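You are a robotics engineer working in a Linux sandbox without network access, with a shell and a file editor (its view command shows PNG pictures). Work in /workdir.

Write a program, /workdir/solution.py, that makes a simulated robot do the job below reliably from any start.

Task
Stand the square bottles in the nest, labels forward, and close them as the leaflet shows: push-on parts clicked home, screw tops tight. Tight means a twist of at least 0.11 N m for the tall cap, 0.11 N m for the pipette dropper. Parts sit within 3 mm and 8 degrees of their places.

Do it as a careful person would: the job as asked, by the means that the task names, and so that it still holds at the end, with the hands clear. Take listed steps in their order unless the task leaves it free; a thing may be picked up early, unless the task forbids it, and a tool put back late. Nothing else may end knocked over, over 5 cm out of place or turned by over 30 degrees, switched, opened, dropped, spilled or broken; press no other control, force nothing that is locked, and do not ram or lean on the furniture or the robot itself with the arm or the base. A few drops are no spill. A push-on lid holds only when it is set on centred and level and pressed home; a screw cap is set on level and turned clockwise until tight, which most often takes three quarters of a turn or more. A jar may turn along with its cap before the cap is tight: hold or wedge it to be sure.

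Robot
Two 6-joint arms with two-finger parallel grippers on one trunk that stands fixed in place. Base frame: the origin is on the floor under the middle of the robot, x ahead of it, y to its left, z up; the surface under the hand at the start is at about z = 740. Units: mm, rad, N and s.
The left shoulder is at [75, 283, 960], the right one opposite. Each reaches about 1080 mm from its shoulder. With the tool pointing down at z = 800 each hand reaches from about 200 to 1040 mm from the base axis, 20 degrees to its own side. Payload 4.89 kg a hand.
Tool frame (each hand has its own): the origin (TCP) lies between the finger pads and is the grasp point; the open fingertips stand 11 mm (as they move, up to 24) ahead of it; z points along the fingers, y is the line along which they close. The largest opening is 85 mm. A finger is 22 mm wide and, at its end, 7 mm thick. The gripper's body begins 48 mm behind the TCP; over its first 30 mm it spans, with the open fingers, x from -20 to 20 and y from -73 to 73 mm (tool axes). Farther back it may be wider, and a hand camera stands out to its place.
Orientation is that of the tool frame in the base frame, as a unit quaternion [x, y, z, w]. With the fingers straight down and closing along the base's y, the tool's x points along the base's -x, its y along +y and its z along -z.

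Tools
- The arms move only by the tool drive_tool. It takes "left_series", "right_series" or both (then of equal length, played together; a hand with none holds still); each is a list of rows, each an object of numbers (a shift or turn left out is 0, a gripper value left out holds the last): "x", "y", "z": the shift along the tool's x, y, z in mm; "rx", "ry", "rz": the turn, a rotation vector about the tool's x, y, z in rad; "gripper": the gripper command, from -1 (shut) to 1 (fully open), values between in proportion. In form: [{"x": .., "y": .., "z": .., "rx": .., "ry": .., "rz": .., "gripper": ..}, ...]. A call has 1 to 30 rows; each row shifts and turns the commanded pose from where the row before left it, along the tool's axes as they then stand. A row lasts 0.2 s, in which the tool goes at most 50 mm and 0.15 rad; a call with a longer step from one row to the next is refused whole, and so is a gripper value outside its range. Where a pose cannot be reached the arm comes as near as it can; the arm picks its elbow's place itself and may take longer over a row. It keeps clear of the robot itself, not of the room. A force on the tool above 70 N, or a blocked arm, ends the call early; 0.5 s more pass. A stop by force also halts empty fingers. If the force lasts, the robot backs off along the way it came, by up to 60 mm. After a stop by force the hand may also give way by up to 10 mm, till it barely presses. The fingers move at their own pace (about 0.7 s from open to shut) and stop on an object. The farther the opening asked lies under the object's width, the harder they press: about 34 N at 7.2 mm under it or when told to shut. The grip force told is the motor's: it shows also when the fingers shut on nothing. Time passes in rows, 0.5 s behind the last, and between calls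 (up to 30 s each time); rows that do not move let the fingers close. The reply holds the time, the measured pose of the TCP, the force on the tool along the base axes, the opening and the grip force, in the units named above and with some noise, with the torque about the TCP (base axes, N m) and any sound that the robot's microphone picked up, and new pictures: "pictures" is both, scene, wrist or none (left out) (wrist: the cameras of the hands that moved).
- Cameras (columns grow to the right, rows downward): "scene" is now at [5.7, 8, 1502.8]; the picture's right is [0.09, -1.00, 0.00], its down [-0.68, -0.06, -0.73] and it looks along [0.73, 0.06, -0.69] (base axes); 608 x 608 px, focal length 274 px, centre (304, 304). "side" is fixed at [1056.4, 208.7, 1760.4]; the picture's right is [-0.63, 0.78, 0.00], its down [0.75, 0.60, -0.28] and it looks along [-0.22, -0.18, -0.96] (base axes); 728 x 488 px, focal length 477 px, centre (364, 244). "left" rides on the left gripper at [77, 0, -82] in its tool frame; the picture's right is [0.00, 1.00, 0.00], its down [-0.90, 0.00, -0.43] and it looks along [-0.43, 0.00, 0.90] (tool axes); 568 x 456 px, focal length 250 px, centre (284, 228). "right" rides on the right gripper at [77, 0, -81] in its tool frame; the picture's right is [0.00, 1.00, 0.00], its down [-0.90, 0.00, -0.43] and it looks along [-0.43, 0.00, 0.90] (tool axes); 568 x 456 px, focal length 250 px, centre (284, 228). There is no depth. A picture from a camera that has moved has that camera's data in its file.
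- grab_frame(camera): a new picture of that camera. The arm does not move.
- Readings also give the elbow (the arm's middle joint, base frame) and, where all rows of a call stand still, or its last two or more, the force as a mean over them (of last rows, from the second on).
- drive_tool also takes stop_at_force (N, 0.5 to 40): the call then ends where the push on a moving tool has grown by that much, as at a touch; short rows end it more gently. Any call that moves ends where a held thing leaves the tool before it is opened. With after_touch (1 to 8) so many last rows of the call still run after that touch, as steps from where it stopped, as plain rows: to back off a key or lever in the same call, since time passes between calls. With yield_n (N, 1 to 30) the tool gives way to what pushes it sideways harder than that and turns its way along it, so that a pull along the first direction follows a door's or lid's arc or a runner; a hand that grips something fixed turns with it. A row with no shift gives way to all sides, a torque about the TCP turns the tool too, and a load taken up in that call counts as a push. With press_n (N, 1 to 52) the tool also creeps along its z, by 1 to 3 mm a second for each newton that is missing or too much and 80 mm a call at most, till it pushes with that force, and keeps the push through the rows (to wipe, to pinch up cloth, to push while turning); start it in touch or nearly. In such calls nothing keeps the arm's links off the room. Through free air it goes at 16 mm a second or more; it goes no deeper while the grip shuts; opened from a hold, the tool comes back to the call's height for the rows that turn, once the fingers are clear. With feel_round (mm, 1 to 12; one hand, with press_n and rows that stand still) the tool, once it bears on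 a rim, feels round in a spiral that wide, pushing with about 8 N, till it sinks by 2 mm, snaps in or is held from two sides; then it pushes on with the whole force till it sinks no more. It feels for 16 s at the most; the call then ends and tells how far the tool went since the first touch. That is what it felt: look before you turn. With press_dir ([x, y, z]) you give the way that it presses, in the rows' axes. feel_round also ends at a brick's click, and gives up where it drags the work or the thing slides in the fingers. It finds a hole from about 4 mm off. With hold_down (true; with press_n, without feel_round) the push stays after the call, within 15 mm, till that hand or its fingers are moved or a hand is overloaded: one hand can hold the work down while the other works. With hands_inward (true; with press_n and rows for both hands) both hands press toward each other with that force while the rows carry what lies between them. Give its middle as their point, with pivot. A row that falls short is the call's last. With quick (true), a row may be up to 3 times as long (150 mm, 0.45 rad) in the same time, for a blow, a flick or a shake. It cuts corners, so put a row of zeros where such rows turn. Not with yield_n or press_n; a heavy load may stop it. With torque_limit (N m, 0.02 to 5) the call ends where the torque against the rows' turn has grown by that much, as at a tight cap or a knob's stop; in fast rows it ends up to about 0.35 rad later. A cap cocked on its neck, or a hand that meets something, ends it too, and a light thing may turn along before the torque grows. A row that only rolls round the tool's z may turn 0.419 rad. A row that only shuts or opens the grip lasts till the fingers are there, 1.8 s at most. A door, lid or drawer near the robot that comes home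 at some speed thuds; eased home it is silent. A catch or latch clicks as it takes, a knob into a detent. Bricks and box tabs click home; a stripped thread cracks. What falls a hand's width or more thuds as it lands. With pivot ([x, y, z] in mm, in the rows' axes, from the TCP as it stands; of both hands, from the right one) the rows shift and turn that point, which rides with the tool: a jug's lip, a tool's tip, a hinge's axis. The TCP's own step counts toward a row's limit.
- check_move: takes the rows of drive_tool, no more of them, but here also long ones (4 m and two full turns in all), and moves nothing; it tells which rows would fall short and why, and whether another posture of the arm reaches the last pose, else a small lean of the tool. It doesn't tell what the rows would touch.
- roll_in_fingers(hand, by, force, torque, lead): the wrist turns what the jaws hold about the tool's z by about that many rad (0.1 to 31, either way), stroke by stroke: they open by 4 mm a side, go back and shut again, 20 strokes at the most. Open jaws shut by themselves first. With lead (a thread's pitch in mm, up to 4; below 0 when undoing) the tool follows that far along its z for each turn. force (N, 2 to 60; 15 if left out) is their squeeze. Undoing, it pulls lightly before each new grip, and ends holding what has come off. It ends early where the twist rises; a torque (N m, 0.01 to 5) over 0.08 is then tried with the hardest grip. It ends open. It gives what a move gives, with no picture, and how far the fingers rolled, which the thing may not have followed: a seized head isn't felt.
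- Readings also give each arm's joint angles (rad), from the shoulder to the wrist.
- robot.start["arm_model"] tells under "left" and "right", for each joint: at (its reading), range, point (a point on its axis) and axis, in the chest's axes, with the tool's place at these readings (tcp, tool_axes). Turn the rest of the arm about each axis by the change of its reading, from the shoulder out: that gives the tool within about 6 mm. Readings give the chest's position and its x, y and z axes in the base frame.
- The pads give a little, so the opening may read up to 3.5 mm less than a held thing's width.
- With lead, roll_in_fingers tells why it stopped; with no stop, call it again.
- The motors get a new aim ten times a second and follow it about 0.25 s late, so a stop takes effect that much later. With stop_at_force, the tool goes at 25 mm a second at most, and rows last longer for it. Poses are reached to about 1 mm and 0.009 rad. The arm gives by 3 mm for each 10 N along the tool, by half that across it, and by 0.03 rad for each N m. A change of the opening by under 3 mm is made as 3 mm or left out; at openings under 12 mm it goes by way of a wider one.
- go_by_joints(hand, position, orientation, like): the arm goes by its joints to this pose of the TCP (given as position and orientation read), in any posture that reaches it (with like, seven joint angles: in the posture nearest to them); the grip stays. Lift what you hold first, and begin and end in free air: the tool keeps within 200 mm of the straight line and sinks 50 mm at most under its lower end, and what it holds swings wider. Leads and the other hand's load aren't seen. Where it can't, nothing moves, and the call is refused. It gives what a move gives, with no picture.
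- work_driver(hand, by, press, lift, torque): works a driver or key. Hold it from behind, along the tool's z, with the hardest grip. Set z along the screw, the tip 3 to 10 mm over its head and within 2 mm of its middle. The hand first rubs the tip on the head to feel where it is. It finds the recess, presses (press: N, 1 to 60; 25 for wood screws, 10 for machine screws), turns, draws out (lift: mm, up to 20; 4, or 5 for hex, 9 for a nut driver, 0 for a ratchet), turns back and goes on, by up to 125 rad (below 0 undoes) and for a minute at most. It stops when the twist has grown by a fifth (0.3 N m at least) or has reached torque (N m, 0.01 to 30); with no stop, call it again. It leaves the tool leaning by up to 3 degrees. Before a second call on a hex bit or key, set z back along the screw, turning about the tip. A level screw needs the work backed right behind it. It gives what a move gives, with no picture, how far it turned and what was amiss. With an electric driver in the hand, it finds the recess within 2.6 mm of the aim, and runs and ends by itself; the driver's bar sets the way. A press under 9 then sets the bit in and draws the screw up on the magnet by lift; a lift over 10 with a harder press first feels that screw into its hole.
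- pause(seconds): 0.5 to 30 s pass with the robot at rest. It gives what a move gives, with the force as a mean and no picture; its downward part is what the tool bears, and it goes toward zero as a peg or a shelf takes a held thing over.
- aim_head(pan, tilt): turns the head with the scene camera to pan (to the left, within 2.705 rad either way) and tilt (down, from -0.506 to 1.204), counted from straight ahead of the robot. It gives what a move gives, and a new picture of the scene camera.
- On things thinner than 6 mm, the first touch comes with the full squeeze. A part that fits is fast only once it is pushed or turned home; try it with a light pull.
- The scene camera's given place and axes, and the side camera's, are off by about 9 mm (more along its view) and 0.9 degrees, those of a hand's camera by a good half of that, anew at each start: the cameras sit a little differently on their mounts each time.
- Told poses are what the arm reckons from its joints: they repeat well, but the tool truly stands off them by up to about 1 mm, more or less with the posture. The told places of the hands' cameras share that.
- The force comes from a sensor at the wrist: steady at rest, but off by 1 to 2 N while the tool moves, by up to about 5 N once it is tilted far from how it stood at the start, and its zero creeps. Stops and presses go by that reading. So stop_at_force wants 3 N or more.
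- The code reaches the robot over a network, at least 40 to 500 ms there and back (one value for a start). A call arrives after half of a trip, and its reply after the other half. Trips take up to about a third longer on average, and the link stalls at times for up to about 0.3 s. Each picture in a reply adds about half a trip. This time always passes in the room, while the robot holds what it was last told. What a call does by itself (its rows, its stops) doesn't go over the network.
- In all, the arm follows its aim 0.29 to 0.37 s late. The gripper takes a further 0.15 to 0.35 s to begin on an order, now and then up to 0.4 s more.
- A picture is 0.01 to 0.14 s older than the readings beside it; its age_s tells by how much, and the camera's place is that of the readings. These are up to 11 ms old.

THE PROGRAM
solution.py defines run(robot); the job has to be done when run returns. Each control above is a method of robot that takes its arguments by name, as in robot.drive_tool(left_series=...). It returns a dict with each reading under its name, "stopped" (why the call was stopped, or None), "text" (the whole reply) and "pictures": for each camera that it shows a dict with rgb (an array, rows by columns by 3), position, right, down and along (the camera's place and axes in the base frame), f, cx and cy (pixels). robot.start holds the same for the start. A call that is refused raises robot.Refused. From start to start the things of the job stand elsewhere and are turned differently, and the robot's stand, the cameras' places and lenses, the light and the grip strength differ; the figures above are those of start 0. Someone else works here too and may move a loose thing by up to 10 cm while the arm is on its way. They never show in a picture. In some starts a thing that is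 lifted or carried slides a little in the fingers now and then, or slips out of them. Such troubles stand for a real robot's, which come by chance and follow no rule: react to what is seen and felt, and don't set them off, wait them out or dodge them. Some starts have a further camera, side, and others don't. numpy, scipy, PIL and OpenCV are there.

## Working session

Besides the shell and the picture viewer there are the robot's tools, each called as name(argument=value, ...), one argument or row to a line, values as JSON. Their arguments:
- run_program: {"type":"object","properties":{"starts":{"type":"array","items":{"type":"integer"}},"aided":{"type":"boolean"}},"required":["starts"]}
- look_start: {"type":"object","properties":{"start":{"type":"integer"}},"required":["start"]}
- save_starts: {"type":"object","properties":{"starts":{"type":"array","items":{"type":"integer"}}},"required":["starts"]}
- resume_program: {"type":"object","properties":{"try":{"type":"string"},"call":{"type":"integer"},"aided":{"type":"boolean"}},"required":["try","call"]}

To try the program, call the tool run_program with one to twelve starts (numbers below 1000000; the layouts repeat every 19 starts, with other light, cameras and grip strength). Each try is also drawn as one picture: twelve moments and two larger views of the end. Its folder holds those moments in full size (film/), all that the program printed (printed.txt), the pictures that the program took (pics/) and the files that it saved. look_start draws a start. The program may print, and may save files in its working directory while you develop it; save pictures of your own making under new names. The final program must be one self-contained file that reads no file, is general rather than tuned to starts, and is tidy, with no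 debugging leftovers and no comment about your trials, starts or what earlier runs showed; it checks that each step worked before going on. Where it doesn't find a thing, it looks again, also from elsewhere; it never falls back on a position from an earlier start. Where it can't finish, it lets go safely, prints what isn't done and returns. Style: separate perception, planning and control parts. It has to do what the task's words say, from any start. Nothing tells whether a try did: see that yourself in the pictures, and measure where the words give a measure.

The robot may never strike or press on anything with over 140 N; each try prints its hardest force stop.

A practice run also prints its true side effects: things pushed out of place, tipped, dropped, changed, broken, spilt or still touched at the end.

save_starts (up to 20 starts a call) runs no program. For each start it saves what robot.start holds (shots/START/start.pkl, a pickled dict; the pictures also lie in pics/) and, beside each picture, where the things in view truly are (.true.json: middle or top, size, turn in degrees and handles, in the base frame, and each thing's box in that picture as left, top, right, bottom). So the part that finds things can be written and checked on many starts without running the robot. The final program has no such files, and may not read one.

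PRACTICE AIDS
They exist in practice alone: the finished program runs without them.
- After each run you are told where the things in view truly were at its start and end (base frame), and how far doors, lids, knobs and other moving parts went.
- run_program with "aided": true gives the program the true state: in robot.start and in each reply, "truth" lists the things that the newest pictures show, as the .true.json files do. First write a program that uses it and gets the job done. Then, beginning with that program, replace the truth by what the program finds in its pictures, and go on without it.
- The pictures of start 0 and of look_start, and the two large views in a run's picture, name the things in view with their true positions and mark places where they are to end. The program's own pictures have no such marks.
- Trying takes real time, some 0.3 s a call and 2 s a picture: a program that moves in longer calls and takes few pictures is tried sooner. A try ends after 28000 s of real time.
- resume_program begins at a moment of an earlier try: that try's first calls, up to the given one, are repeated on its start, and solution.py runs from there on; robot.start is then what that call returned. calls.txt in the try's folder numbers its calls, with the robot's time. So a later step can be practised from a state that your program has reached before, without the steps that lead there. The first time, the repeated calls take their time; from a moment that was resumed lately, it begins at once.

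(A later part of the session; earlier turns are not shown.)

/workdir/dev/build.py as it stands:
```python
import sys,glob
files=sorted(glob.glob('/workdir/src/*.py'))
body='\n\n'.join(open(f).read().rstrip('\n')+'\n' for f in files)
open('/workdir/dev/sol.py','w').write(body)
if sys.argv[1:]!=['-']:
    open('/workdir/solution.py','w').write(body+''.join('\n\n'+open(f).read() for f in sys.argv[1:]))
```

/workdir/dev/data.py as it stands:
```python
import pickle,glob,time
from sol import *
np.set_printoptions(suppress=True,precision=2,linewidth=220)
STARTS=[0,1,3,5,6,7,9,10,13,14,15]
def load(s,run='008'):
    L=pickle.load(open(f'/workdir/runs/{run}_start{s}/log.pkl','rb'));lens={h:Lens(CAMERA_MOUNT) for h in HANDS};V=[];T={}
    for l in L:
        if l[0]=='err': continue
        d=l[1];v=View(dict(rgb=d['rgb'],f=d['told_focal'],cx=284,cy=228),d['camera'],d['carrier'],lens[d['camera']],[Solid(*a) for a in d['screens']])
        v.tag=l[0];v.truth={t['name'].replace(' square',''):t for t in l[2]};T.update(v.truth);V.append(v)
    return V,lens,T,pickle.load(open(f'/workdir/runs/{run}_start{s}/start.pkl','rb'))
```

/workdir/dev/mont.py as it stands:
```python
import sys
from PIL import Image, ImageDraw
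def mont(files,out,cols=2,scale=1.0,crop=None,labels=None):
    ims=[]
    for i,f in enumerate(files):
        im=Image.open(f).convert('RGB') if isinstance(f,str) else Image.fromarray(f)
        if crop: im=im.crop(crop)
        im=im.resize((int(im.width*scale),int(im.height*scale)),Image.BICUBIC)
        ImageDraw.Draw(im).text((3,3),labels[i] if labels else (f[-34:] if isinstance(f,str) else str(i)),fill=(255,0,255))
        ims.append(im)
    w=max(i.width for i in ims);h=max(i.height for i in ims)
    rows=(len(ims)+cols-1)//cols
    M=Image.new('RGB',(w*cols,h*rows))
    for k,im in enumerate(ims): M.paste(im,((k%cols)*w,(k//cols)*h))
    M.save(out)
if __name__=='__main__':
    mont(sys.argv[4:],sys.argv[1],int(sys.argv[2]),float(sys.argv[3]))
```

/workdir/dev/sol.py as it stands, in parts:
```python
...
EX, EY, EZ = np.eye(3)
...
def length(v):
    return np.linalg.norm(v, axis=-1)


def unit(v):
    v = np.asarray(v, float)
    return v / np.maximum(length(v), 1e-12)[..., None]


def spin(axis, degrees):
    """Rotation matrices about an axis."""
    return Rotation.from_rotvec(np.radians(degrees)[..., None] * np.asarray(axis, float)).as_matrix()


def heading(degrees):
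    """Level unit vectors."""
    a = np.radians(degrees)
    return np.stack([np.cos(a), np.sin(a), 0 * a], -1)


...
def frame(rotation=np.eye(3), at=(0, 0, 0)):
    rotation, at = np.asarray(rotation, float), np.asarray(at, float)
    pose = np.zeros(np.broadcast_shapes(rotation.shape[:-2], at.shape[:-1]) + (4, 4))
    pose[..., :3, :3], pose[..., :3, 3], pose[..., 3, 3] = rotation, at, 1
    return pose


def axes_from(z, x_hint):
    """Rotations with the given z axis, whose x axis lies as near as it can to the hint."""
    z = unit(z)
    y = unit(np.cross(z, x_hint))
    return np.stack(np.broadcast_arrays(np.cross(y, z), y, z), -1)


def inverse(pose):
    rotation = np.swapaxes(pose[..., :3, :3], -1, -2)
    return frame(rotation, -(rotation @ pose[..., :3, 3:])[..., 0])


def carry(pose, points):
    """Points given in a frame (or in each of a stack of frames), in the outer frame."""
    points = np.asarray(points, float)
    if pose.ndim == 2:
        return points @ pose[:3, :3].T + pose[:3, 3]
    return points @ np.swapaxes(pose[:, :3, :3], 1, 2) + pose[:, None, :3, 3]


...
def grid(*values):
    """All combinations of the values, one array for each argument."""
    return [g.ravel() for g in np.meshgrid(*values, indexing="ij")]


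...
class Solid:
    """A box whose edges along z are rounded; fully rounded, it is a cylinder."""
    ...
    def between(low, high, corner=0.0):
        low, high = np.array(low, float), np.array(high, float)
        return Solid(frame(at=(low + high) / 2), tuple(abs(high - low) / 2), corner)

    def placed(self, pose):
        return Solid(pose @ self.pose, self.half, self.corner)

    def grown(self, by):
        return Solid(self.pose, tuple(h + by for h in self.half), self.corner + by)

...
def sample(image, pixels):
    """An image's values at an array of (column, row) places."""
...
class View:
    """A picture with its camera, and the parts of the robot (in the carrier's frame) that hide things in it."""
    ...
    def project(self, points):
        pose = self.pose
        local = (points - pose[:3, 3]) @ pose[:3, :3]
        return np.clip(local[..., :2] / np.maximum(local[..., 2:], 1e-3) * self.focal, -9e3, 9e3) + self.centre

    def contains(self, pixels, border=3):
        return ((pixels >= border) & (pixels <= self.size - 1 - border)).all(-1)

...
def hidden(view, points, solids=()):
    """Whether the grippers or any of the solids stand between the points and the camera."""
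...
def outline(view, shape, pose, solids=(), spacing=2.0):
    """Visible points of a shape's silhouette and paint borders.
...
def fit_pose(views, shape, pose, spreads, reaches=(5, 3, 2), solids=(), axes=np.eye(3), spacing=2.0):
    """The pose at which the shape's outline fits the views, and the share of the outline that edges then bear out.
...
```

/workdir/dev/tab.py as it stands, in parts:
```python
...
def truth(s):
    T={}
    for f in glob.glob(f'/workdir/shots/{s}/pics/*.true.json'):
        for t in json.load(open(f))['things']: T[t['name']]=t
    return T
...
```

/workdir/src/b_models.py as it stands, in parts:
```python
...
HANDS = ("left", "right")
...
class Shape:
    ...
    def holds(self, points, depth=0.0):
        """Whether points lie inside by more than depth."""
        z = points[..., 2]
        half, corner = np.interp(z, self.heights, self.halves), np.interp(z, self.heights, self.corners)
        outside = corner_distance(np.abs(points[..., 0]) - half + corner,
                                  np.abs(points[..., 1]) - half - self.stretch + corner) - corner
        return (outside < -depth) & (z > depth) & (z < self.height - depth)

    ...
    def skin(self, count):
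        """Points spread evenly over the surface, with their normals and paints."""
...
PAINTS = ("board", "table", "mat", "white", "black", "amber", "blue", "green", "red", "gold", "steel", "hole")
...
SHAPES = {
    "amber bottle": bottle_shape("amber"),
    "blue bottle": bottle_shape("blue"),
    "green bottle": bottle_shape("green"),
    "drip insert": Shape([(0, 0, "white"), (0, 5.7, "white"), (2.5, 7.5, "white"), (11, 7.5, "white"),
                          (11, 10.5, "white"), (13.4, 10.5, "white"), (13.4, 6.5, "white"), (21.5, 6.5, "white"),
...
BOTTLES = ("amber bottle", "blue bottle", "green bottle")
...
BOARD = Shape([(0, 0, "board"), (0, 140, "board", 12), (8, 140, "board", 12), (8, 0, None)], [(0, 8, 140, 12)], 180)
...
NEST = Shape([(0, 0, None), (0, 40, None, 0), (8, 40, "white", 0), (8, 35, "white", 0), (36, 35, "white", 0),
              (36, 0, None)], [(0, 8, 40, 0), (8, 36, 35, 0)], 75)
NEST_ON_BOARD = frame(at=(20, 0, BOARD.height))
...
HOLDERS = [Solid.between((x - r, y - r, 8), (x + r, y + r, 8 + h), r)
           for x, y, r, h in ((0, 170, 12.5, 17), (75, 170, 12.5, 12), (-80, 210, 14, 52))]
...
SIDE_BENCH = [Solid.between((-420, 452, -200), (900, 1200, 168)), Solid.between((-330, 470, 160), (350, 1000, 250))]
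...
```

```bash
cd /workdir && cat >> dev/data.py <<'EOF'
def calibrated(s):
    V,lens,T,S=load(s);C=pickle.load(open('/workdir/dev/cals.pkl','rb'))
    for h in HANDS: lens[h].mount,lens[h].zoom,lens[h].bias=C[s,h]
    return V,lens,T,S,frame(at=[*T['closure trial board']['centre'][:2],740])
def true_poses(name,t):
    sh=SHAPES[name];c=np.array(t['centre']);out=[]
    if t['tilt']<10: R=[spin(EZ,t['yaw']-90)]
    else: R=[axes_from(heading(t['yaw']+k)*np.sin(np.radians(t['tilt']))+EZ*np.cos(np.radians(t['tilt'])),EZ) for k in (90,-90,0,180)]
    return [frame(r,c-r[:,2]*sh.height/2) for r in R]
def overlay(v,items,size=160,zoom=None,pad=1.35):
    sh,P=items[0];px=v.project(carry(P,sh.skin(200)[0]));c=(px.max(0)+px.min(0))/2;k=zoom or size/(pad*(px.max(0)-px.min(0)).max()+6)
    M=np.array([[k,0,size/2-k*c[0]],[0,k,size/2-k*c[1]]]);im=cv2.warpAffine(v.rgb,M,(size,size),flags=cv2.INTER_CUBIC)
    for (sh,P),col in zip(items,[(255,0,255),(0,255,255),(0,255,0)]*3):
        for p in v.project(carry(P,outline(v,sh,P,spacing=max(1,5/k))[0]))@M[:,:2].T+M[:,2]:
            x,y=np.round(p).astype(int)
            if 0<=x<size and 0<=y<size: im[y,x]=col
    return im
EOF
cat > dev/gt.py <<'EOF'
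from data import *
from mont import mont
if not hasattr(View,'paint_at'): View.paint_at=lambda v,px,p: np.full(px.shape[:-1],0.5)
G={};ims=[];lab=[]
for s in STARTS:
    V,lens,T,S,B=calibrated(s)
    for n in SHAPES:
        W=[v for v in V if v.tag=='close '+n and n in v.truth]
        if len(W)<1: continue
        t=W[-1].truth[n]
        W+=[v for v in V if v.tag!='close '+n and n in v.truth and v.truth[n]['centre']==t['centre'] and v.camera==W[0].camera and length(v.eye-t['centre'])<300]
        F=[fit_pose(W,SHAPES[n],P,[1,1,1,2,2,2],(3,2,2)) for P in true_poses(n,t)]
        P,sup=max(F,key=lambda f:f[1]);G[s,n]=(P,t['centre'])
        print(s,n[:9],len(W),np.array([f[1] for f in F]),carry(P,(0,0,SHAPES[n].height/2))-t['centre'],end=' | ' if n!='pipette dropper' else '\n')
        if s in (0,1,3,5,9): ims.append(overlay(W[0],[(SHAPES[n],P)],170));lab.append(f'{s} {n}')
pickle.dump(G,open('dev/gt.pkl','wb'));mont(ims,'pics/m1.png',7,labels=lab)
EOF
python3 dev/build.py - && rm -f pics/m1.png && python3 dev/gt.py | sed 's/  */ /g'
```

```text
0 amber bot 12 [0.68] [0.25 0.01 0.7 ] | 0 blue bott 12 [0.65] [0.34 0.32 0.33] | 0 green bot 10 [0.65] [0.33 0.46 0.3 ] | 0 drip inse 8 [0.37 0.3 0.36 0.26] [-0.24 0.44 -0.37] | 0 tall cap 9 [0.61 0.71 0.19 0.2 ] [-0.3 0.97 0.42] | 0 pour spou 8 [0.23 0.21 0.46 0.16] [ 0.42 0.36 -0.01] | 0 dust cap 7 [0.82 0.81 0.25 0.23] [-0.1 0.79 0.4 ] | 0 pipette d 12 [0.22 0.49 0.16 0.16] [0.25 0.08 0.65]
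1 amber bot 9 [0.16 0.25 0.1 0.09] [ 0.18 0.04 -0.49] | 1 blue bott 5 [0.27 0.67 0.12 0.11] [0.68 0.11 1.49] | 1 green bot 9 [0.76] [ 0.52 -0.02 1.46] | 1 drip inse 8 [0.25 0.26 0.37 0.56] [0.26 0.06 0.6 ] | 1 tall cap 7 [0.72 0.72 0.26 0.26] [0.35 0.81 1.48] | 1 pour spou 8 [0.29 0.24 0.18 0.17] [-0.05 0.38 0.15] | 1 dust cap 8 [0.77 0.74 0.21 0.2 ] [-0.3 0.31 1. ] | 1 pipette d 10 [0.27 0.44 0.15 0.15] [0.17 0.3 0.85]
3 amber bot 11 [0.68] [-0.26 0.24 0.49] | 3 blue bott 12 [0.71] [-0.19 0.21 0.66] | 3 green bot 9 [0.68] [-0.06 0.39 1.08] | 3 drip inse 8 [0.27 0.28 0.4 0.37] [ 0.13 -0.97 -0.02] | 3 tall cap 13 [0.79] [ 0.1 -0.12 1.17] | 3 pour spou 5 [0.18 0.11 0.46 0.13] [0.26 0. 0.79] | 3 dust cap 9 [0.28 0.27 0.79 0.72] [-0.22 0.08 0.7 ] | 3 pipette d 7 [0.09 0.11 0.16 0.17] [0.12 0.2 0.19]
5 amber bot 4 [0.07 0.06 0.59 0.31] [ 0.54 -0.17 1.41] | 5 blue bott 5 [0.14 0.15 0.3 0.61] [ 0.55 -0.14 1.47] | 5 green bot 9 [0.74] [-0.1 0.15 0.59] | 5 drip inse 6 [0.24 0.2 0.36 0.74] [0.12 0.42 0.98] | 5 tall cap 11 [0.73] [0.25 0.31 0.67] | 5 pour spou 10 [0.19 0.18 0.18 0.18] [ 0.38 0.12 -0.47] | 5 dust cap 7 [0.69 0.66 0.31 0.32] [-0.44 0.32 0.8 ] | 5 pipette d 9 [0.12 0.11 0.29 0.24] [-0.4 -0.01 0.03]
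6 amber bot 10 [0.65] [0.09 0.08 0.51] | 6 blue bott 14 [0.74] [0.21 0.12 0.52] | 6 green bot 9 [0.74] [0.37 0.09 0.31] | 6 drip inse 7 [0.25 0.25 0.4 0.77] [0.13 0.95 1.29] | 6 tall cap 9 [0.83] [0.17 0.01 1.46] | 6 pour spou 10 [0.6 0.24 0.22 0.22] [ 0.11 0.4 -0.24] | 6 dust cap 6 [0.26 0.32 0.79 0.73] [0.32 0.09 1.23] | 6 pipette d 2 [0.33 0.17 0.1 0.09] [0.05 0.08 0.43]
7 amber bot 12 [0.67] [0. 0.33 0.65] | 7 blue bott 11 [0.68] [0.11 0.47 0.56] | 7 green bot 10 [0.74] [0.04 0.55 1.14] | 7 drip inse 3 [0.58 0.37 0.38 0.3 ] [0.34 0.33 0.08] | 7 dust cap 3 [0.37 0.37 0.65 0.57] [ 0.08 -0.03 0.38] | 9 amber bot 12 [0.72] [0.25 0.14 0.27] | 9 blue bott 6 [0.13 0.16 0.32 0.64] [0.25 0.82 1.55] | 9 green bot 11 [0.71] [0.33 0.25 0.63] | 9 drip inse 9 [0.22 0.19 0.37 0.69] [-0.47 -0.16 1.01] | 9 tall cap 9 [0.74] [ 0.07 -0.4 0.59] | 9 pour spou 4 [0.2 0.61 0.17 0.15] [ 0.57 -0.02 -0.26] | 9 dust cap 9 [0.28 0.28 0.58 0.58] [-0.18 0.05 1.19] | 9 pipette d 10 [0.11 0.12 0.58 0.22] [-0.34 0.5 0.42]
10 amber bot 11 [0.69] [0.32 0.28 0.22] | 10 blue bott 12 [0.64] [0.25 0.36 0.6 ] | 10 green bot 8 [0.67] [0.46 0.12 0.4 ] | 10 drip inse 6 [0.19 0.2 0.31 0.76] [-0.78 0.59 1.48] | 10 tall cap 8 [0.78] [-0.17 0.02 1.18] | 10 pour spou 10 [0.15 0.17 0.53 0.22] [-0.01 -0.2 0.57] | 10 dust cap 10 [0.24 0.26 0.82 0.77] [-0.37 -0.08 1.18] | 10 pipette d 7 [0.16 0.18 0.41 0.25] [0.12 0.17 0.3 ]
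13 amber bot 9 [0.66] [-0.03 0.5 1.11] | 13 blue bott 5 [0.62 0.29 0.15 0.15] [0.35 0.4 1.27] | 13 green bot 12 [0.73] [0.02 0.23 0.75] | 13 drip inse 6 [0.2 0.21 0.32 0.65] [-0.46 0.89 1.01] | 13 tall cap 10 [0.71] [ 0.13 -0.06 -0.14] | 13 pour spou 12 [0.21 0.2 0.57 0.23] [0.1 0.83 0.9 ] | 13 dust cap 12 [0.29 0.29 0.77 0.74] [0.28 0.9 0.55] | 13 pipette d 14 [0.17 0.17 0.48 0.25] [-0.06 -0.42 -0.08]
14 amber bot 6 [0.64 0.28 0.15 0.16] [-0.12 0.37 0.31] | 14 blue bott 11 [0.72] [-0.35 0.06 0.54] | 14 green bot 7 [0.7] [-0.28 -0.03 0.03] | 14 drip inse 9 [0.22 0.23 0.3 0.73] [ 0.05 -0.44 0.14] | 14 tall cap 12 [0.77] [-0.03 -0.16 1.45] | 14 pour spou 6 [0.54 0.18 0.16 0.16] [-0.31 -0.35 -0.44] | 14 dust cap 12 [0.84 0.79 0.31 0.24] [0.01 0.6 0.66] | 14 pipette d 8 [0.59 0.26 0.15 0.14] [-0.14 -0.1 1.6 ]
15 amber bot 8 [0.14 0.12 0.6 0.34] [-0.17 0.06 0.52] | 15 blue bott 10 [0.73] [-0.01 0.06 0.82] | 15 green bot 8 [0.74] [-0.26 0.2 0.55] | 15 tall cap 2 [0.49] [0.6 0.42 1.16] | 15 pour spou 6 [0.55 0.19 0.17 0.15] [ 0.39 -0.08 -0.69] | 
```

View /workdir/pics/m1.png

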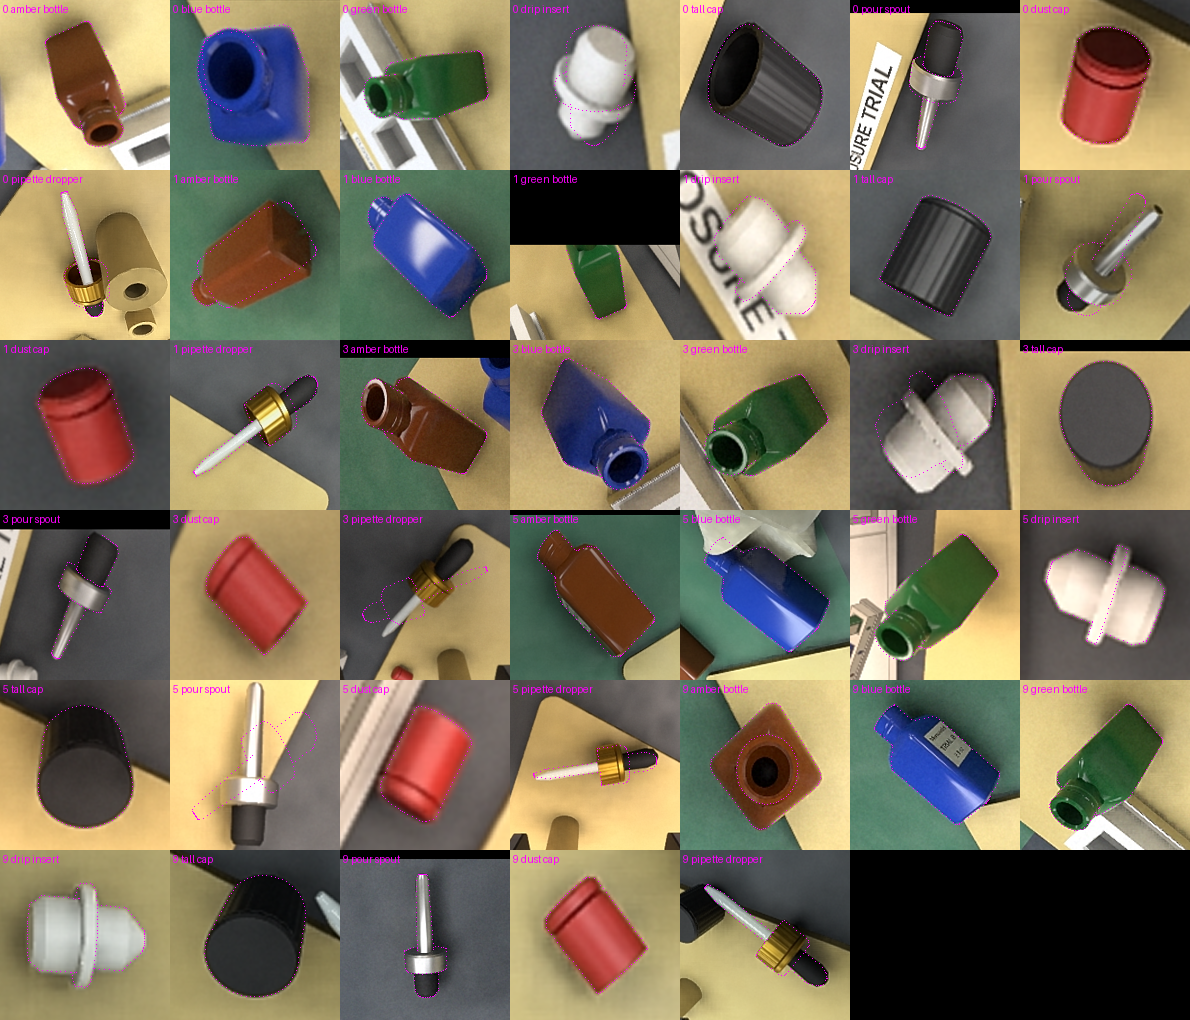

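```bash
cd /workdir && cat > dev/gt.py <<'EOF'
from data import *
from mont import mont
if not hasattr(View,'paint_at'): View.paint_at=lambda v,px,p: np.full(px.shape[:-1],0.5)
G={};ims=[];lab=[]
for s in STARTS:
    V,lens,T,S,B=calibrated(s)
    for n in SHAPES:
        W=[v for v in V if v.tag=='close '+n and n in v.truth]
        if len(W)<1: continue
        t=W[-1].truth[n];sh=SHAPES[n]
        W+=sorted([v for v in V if v.tag!='close '+n and n in v.truth and v.truth[n]['centre']==t['centre'] and v.camera==W[0].camera and length(v.eye-t['centre'])<300],key=lambda v:length(v.eye-t['centre']))[:3]
        C=true_poses(n,t)
        if t['tilt']>10:
            R=[axes_from(heading(k)*np.sin(np.radians(t['tilt']))+EZ*np.cos(np.radians(t['tilt'])),EZ) for k in range(0,360,12)]
            C=[frame(r,t['centre']-r[:,2]*sh.height/2) for r in R]
            C=[f[0] for f in sorted([fit_pose(W[:2],sh,P,[1,1,1,5,5,6],(5,3),spacing=3) for P in C],key=lambda f:-f[1])[:4]]
        F=[fit_pose(W,sh,P,[1,1,1,4,4,4],(3,2,2)) for P in C]
        P,sup=max(F,key=lambda f:f[1]);G[s,n]=(P,t['centre'],sup)
        if t['tilt']>10 and n in('pour spout','pipette dropper','drip insert') or sup<.6: ims.append(overlay(W[0],[(SHAPES[n],P)],150));lab.append(f'{s} {n} {sup:.2f}')
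pickle.dump(G,open('dev/gt.pkl','wb'));mont(ims,'pics/m1.png',8,labels=lab)
EOF
rm -f pics/m1.png && time python3 dev/gt.py
```

```text
real	0m31.164s
user	0m30.943s
sys	0m0.194s
```

View /workdir/pics/m1.png

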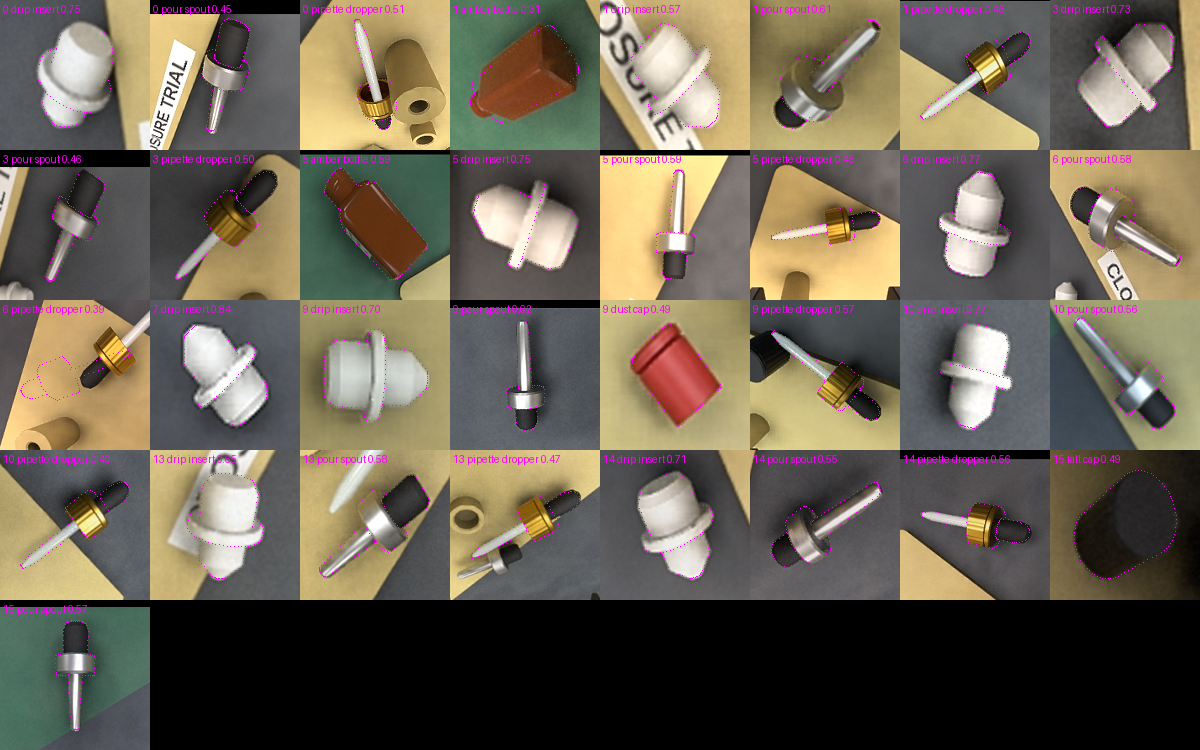

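```bash
cd /workdir && cat > dev/col1.py <<'EOF'
from data import *
G=pickle.load(open('dev/gt.pkl','rb'));D=[]
for s in STARTS:
    V,lens,T,S,B=calibrated(s)
    lf=T['closure trial leaflet']
    if lf['tilt']>10: leaf=[Solid.between((-240,-200,-100),(240,200,125)).placed(frame(at=lf['centre']))]
    else: leaf=[Solid.between((-100,-215,0),(100,215,270)).placed(frame(spin(EZ,lf['yaw']-90),[*lf['centre'][:2],740]))]
    fixed=leaf+[x.placed(B) for x in HOLDERS+SIDE_BENCH+[Solid.between((-130,-660,0),(40,-380,80))]]
    nest=[x.placed(B@NEST_ON_BOARD) for x in NEST.solids]
    parts={n:[x.placed(G[s,n][0]) for x in SHAPES[n].solids] for n in SHAPES if (s,n) in G}
    for iv,v in enumerate(V):
        rec={'s':s,'cam':v.camera,'tag':v.tag,'iv':iv,'mean':v.rgb.reshape(-1,3).mean(0)}
        def take(pts,solids):
            px=v.project(pts);k=v.contains(px,4);k[k]=~hidden(v,pts[k],solids);return k,sample(v.smooth,px)
        allp=[x.grown(2) for x in fixed+nest+sum(parts.values(),[])]
        x,y=grid(np.arange(-135,136,7.),np.arange(-315,316,7.));k,c=take(carry(B,np.stack([x,y,0*x+8],1)),allp);k&=~((x>105)&(abs(y)<60));rec['board']=c[k]
        x,y=grid(np.arange(-200,300,8.),np.arange(-480,440,8.));k,c=take(carry(B,np.stack([x,y,0*x],1)),allp+[BOARD.solids[0].placed(B).grown(3)])
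        g=(2*c[:,1]-c[:,0]-c[:,2])/c.sum(1)
        rec['table']=c[k&(y>0)];rec['mat']=c[k&(y<0)&(g>0.12)]
        pts,nr,pa=NEST.skin(1500);pts=carry(B@NEST_ON_BOARD,pts);k,c=take(pts,fixed+sum(parts.values(),[]));loc=NEST.skin(1500)[0]
        k&=(pa>=0)&((unit(v.eye-pts)*nr).sum(1)>.3)&~((abs(loc[:,0])<23)&(abs((loc[:,1]+37.5)%75-37.5)<23))&(loc[:,2]>10);rec['nest']=c[k]
        for n in parts:
            P,c0,sup=G[s,n]
            if sup<.42 or n not in v.truth or v.truth[n]['centre']!=c0 or length(v.eye-c0)>400: continue
            sh=SHAPES[n];loc,nr,pa=sh.skin(300);pts=carry(P,loc);nr=nr@P[:3,:3].T
            k,c=take(pts,[x.grown(1) for x in fixed+nest+sum([parts[m] for m in parts if m!=n],[])])
            k&=(unit(v.eye-pts)*nr).sum(1)>.5
            e=carry(inverse(P),v.eye);k&=~sh.holds(loc+np.geomspace(1,70,14)[:,None,None]*unit(e-loc),-.5)[3:].any(0)
            for p in set(pa[k])-{-1}: rec[n,PAINTS[p]]=c[k&(pa==p)]
        D.append(rec)
pickle.dump(D,open('dev/col.pkl','wb'))
for r in D:
    if r['s'] in (0,5,9) and r['cam']=='left':
        m=lambda k:np.median(r[k],0).round() if k in r and len(r[k])>20 else '-'
        print(r['s'],r['tag'][:9],r['mean'].mean().round(),m('board'),m('table'),m('nest'),m('mat'),np.percentile(r['table'][:,1],[5,95]).round() if len(r['table']) else '')
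EOF
python3 dev/col1.py | sed 's/\.//g; s/  */ /g'
```

```text
0 up 1150 [218 190 125] [86 86 88] [243 239 224] [ 81 116 92] [77 95]
0 high 1420 [254 226 150] [110 111 112] [255 255 254] [ 99 137 111] [ 97 116]
0 high 1410 [254 232 154] [106 106 109] [255 255 255] [100 139 111] [ 96 118]
0 low 1390 [222 193 126] [76 77 79] [255 253 244] [ 85 118 95] [72 82]
0 low 1290 [234 203 134] [101 101 103] [255 255 254] [ 92 127 102] [ 85 108]
0 low 1370 [233 202 132] [95 95 97] [255 254 249] [ 88 123 99] [ 90 102]
0 low 1290 [246 215 143] [95 95 97] [255 255 255] - [ 85 105]
0 low 1120 [254 226 152] [107 107 109] - - [ 94 114]
0 low 1230 [246 217 144] [95 95 98] [254 254 253] - [ 86 115]
0 close tal 1240 [227 197 128] [103 104 106] - [115 149 124] [ 93 113]
0 close tal 1270 [254 224 147] [110 111 113] [178 167 146] [126 161 135] [ 89 123]
0 close pou 1230 [250 218 144] [104 105 107] [175 160 134] [112 148 122] [ 90 113]
0 close pou 1200 [209 181 116] [102 103 106] - [100 135 110] [ 96 109]
0 close dus 1190 [254 235 158] [102 103 105] [209 193 168] [123 155 131] [ 79 119]
0 close dus 1230 [234 207 139] [94 95 97] [161 150 129] - [ 81 102]
0 close pip 1360 [250 222 147] [ 98 99 101] [190 177 152] [106 140 115] [ 78 108]
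0 close pip 1340 [210 184 122] [80 80 81] [224 216 205] - [71 95]
0 park 1400 [255 237 159] [112 112 114] [254 254 254] - [ 97 121]
5 up 1260 [255 219 139] [109 103 101] [250 245 223] [ 96 131 99] [ 92 111]
5 high 1470 [255 244 157] [128 122 119] [255 255 254] [107 143 110] [108 130]
5 high 1260 [243 205 131] [100 96 94] [255 238 229] [ 86 115 87] [ 81 103]
5 low 1560 [255 232 146] [107 102 101] [255 255 255] [102 136 105] [ 80 115]
5 low 1300 [254 220 140] [122 115 113] [255 255 249] [105 142 108] [ 99 127]
5 low 1330 [240 200 126] [103 97 96] [254 247 232] [ 86 117 89] [ 90 104]
5 low 1360 [254 218 140] [109 103 101] [255 255 255] - [ 91 115]
5 low 1000 [254 216 141] [110 105 102] - - [ 88 113]
5 low 1290 [255 225 144] [115 109 106] [254 254 250] - [ 85 127]
5 close gre 1530 [254 223 143] [87 82 80] [255 254 247] - [80 86]
5 close gre 1390 - - - - 
5 close dri 1050 [255 223 144] [94 89 88] [246 235 211] [108 139 109] [69 96]
5 close dri 1070 [226 186 116] [117 111 109] [100 90 77] [ 95 129 98] [103 119]
5 close tal 1120 [255 233 149] [116 110 108] - - [ 75 119]
5 close tal 1230 [229 190 119] [114 108 106] - - [ 95 115]
5 close pou 1210 [229 189 118] [124 118 115] [160 137 107] - [ 96 126]
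5 close pou 1100 [237 196 126] [89 84 82] [254 252 237] [ 96 127 98] [68 97]
5 close dus 1420 [254 217 143] [106 101 98] [166 143 113] - [ 66 109]
5 close dus 1280 - - - - 
5 close pip 1100 [254 225 144] [111 106 104] [185 163 141] - [ 70 116]
5 close pip 1180 [245 205 134] [106 101 99] - - [ 88 107]
5 park 1200 [254 215 138] [108 103 100] [254 254 246] [ 91 125 96] [ 89 111]
9 up 1110 [212 198 135] [82 89 94] [241 243 238] [ 74 116 95] [79 97]
9 high 1250 [218 203 138] [ 92 99 104] [253 255 250] [ 80 122 100] [ 89 106]
9 high 1140 [203 189 129] [80 86 91] [235 238 233] [ 72 110 91] [79 92]
9 low 1260 [203 189 127] [66 73 76] [240 244 238] [ 73 112 91] [64 88]
9 low 1080 [200 186 126] [80 87 91] [233 236 230] [ 75 113 93] [74 94]
9 low 1260 [211 196 132] [87 94 99] [244 249 242] [ 73 112 92] [ 88 100]
9 low 1070 [186 174 118] [70 76 79] [229 232 227] - [67 84]
9 low 960 [211 197 135] [84 91 95] [187 184 162] - [78 98]
9 low 1060 [207 193 132] [78 85 89] [243 245 240] - [73 99]
9 close dri 970 [160 149 100] [72 78 82] [195 200 193] - [67 83]
9 close dri 1140 [201 188 130] [83 90 94] [240 244 238] [ 87 126 105] [82 96]
9 close tal 840 [197 183 123] [72 78 81] - - [63 89]
9 close tal 1070 [190 177 120] [85 92 96] - - [ 75 101]
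9 close dus 1270 [208 194 134] [87 94 99] [141 138 118] - [ 73 102]
9 close dus 1430 [228 213 145] [ 87 95 100] [254 254 252] - [ 88 110]
9 close pip 930 [216 203 138] [70 76 79] [165 161 140] - [64 90]
9 close pip 1030 [177 165 111] [82 89 93] - - [80 95]
9 park 1120 [212 198 135] [83 90 94] [245 248 243] [ 75 115 95] [78 96]
```

```bash
cd /workdir
cat > dev/col2.py <<'EOF'
from data import *
D=pickle.load(open('dev/col.pkl','rb'));rng=np.random.default_rng(0)
REF={'board':np.array([218,194,130.]),'table':np.array([88,91,95.]),'mat':np.array([82,119,96.])}
def feats(c):
    t=c.sum(-1)+30;return np.stack([100*np.log(t/30),100*(c[...,0]-c[...,1])/t,100*(c[...,0]+c[...,1]-2*c[...,2])/t],-1)
S={p:[] for p in PAINTS}
for r in D:
    R=np.concatenate([r[k]/REF[k] for k in REF])
    if len(R)<100: continue
    g=np.median(R,0)
    for k,c in r.items():
        if k in REF or k=='nest' or isinstance(k,tuple):
            p='white' if k=='nest' else k if k in REF else k[1]
            if not len(c): continue
            c=c[rng.permutation(len(c))[:(8 if k=='nest' else 80)]]/g*np.exp(rng.normal(0,.04)+rng.normal(0,.008,3));f=feats(c)
            if p in('amber','blue','green'): f=f[{'amber':f[:,1]>8,'blue':f[:,2]<-18,'green':f[:,1]<-6}[p]]
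            S[p].append(f)
def gmm(X,K):
    best=None
    for _ in range(4):
        mu=X[rng.integers(len(X),size=K)];sd=np.tile(X.std(0),(K,1));w=np.ones(K)/K
        for it in range(80):
            L=w*np.exp(-.5*(((X[:,None]-mu)/sd)**2).sum(2))/sd.prod(1);tot=L.sum(1)+3e-7;R=L/tot[:,None]
            n=R.sum(0)+1e-6;w=n/n.sum();mu=R.T@X/n[:,None];sd=np.sqrt(np.maximum(R.T@X**2/n[:,None]-mu**2,0)+np.array([3,.5,1])**2)
        if best is None or np.log(tot).sum()>best[0]: best=np.log(tot).sum(),w,mu,sd
    return best[1:]
for p in PAINTS[:-1]:
    X=np.concatenate(S[p]);X=X[rng.permutation(len(X))[:8000]];w,mu,sd=gmm(X,3)
    print(f'    "{p}": [',', '.join('(%.2f, %d, %d, %.0f, %.1f, %.0f, %.1f)'%(w[k],round(mu[k,0]),round(sd[k,0]),mu[k,1],sd[k,1],mu[k,2],sd[k,2]) for k in np.argsort(-w)),'],',sep='')
EOF
python3 dev/col2.py
cat > dev/rect.py <<'EOF'
from data import *
from mont import mont
G=pickle.load(open('dev/gt.pkl','rb'));ims=[];lab=[];nest=[];side=[]
for s in (0,3,6,10):
    V,lens,T,S,B=calibrated(s)
    for n in BOTTLES:
        P=G[s,n][0]
        if P[2,2]<.9: continue
        c=carry(P,(18.3,0,30));W=[v for v in V if v.contains(v.project(c),40) and not hidden(v,c[None])[0]]
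        v=max(W,key=lambda v:unit(v.eye-c)@P[:3,0]/length(v.eye-c))
        z,y=np.meshgrid(np.arange(90,-5,-.4),np.arange(-25,25,.4),indexing='ij');im=sample(v.smooth,v.project(carry(P,np.stack([0*y+18.3,y,z],-1)))).astype(np.uint8)
        im[::25,::5]=(255,0,255);im[::5,12::25]=(255,0,255);ims.append(im);lab.append(f'{s}')
    N=B@NEST_ON_BOARD
    for v in [v for v in V if v.tag=='low'][2::6][:1 if s>3 else 2]:
        x,y=np.meshgrid(np.arange(50,-50,-.5),np.arange(125,-125,-.5),indexing='ij');im=(255*(sample(v.smooth,v.project(carry(N,np.stack([x,y,0*x+36],-1))))/255)**2).astype(np.uint8)
        im[::20,10::20]=(255,0,255);nest.append(im)
mont(ims[:8],'pics/m2.png',8,labels=lab);mont(nest[:4],'pics/m3.png',2);mont(['pics/m3.png','pics/m2.png'],'pics/m1.png',1)
EOF
rm -f pics/m1.png; python3 dev/rect.py
```

```text
    "board": [(0.76, 295, 7, 4, 0.8, 26, 1.7), (0.15, 274, 13, 5, 1.0, 28, 1.8), (0.09, 301, 6, 3, 1.0, 23, 1.8)],
    "table": [(0.92, 233, 10, -1, 0.8, -3, 1.7), (0.06, 236, 10, 2, 1.2, 1, 1.9), (0.02, 202, 13, 0, 1.2, -1, 2.7)],
    "mat": [(0.89, 236, 8, -11, 1.2, 3, 1.6), (0.07, 244, 8, -8, 1.3, 5, 2.1), (0.03, 213, 19, -9, 1.6, 4, 2.0)],
    "white": [(0.56, 313, 11, 0, 0.9, 2, 2.2), (0.33, 284, 23, 1, 0.9, 5, 2.5), (0.11, 270, 25, 3, 1.1, 12, 3.8)],
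    "black": [(0.63, 196, 28, 1, 0.8, 1, 1.8), (0.21, 157, 42, 2, 1.3, 8, 5.2), (0.15, 144, 20, 5, 1.4, 24, 5.1)],
    "amber": [(0.64, 184, 17, 21, 2.1, 49, 4.2), (0.18, 212, 33, 14, 3.5, 31, 8.7), (0.18, 193, 12, 26, 1.5, 56, 3.2)],
    "blue": [(0.46, 205, 25, -9, 1.7, -71, 5.7), (0.28, 216, 19, -5, 1.3, -54, 5.7), (0.25, 214, 34, -2, 1.3, -36, 7.6)],
    "green": [(0.54, 194, 16, -21, 5.1, 19, 3.9), (0.40, 179, 14, -14, 3.1, 30, 2.8), (0.06, 239, 20, -11, 3.0, 9, 2.9)],
    "red": [(0.40, 209, 26, 38, 4.1, 47, 3.9), (0.30, 244, 11, 34, 2.3, 38, 2.9), (0.30, 257, 14, 27, 3.9, 32, 3.7)],
    "gold": [(0.42, 230, 39, 11, 1.7, 54, 5.2), (0.31, 249, 55, 4, 2.5, 29, 13.6), (0.27, 211, 23, 15, 1.9, 67, 5.6)],
    "steel": [(0.43, 243, 42, 1, 1.2, 6, 3.8), (0.34, 303, 17, 0, 0.9, 1, 2.1), (0.23, 245, 22, 4, 1.3, 21, 6.2)],
```

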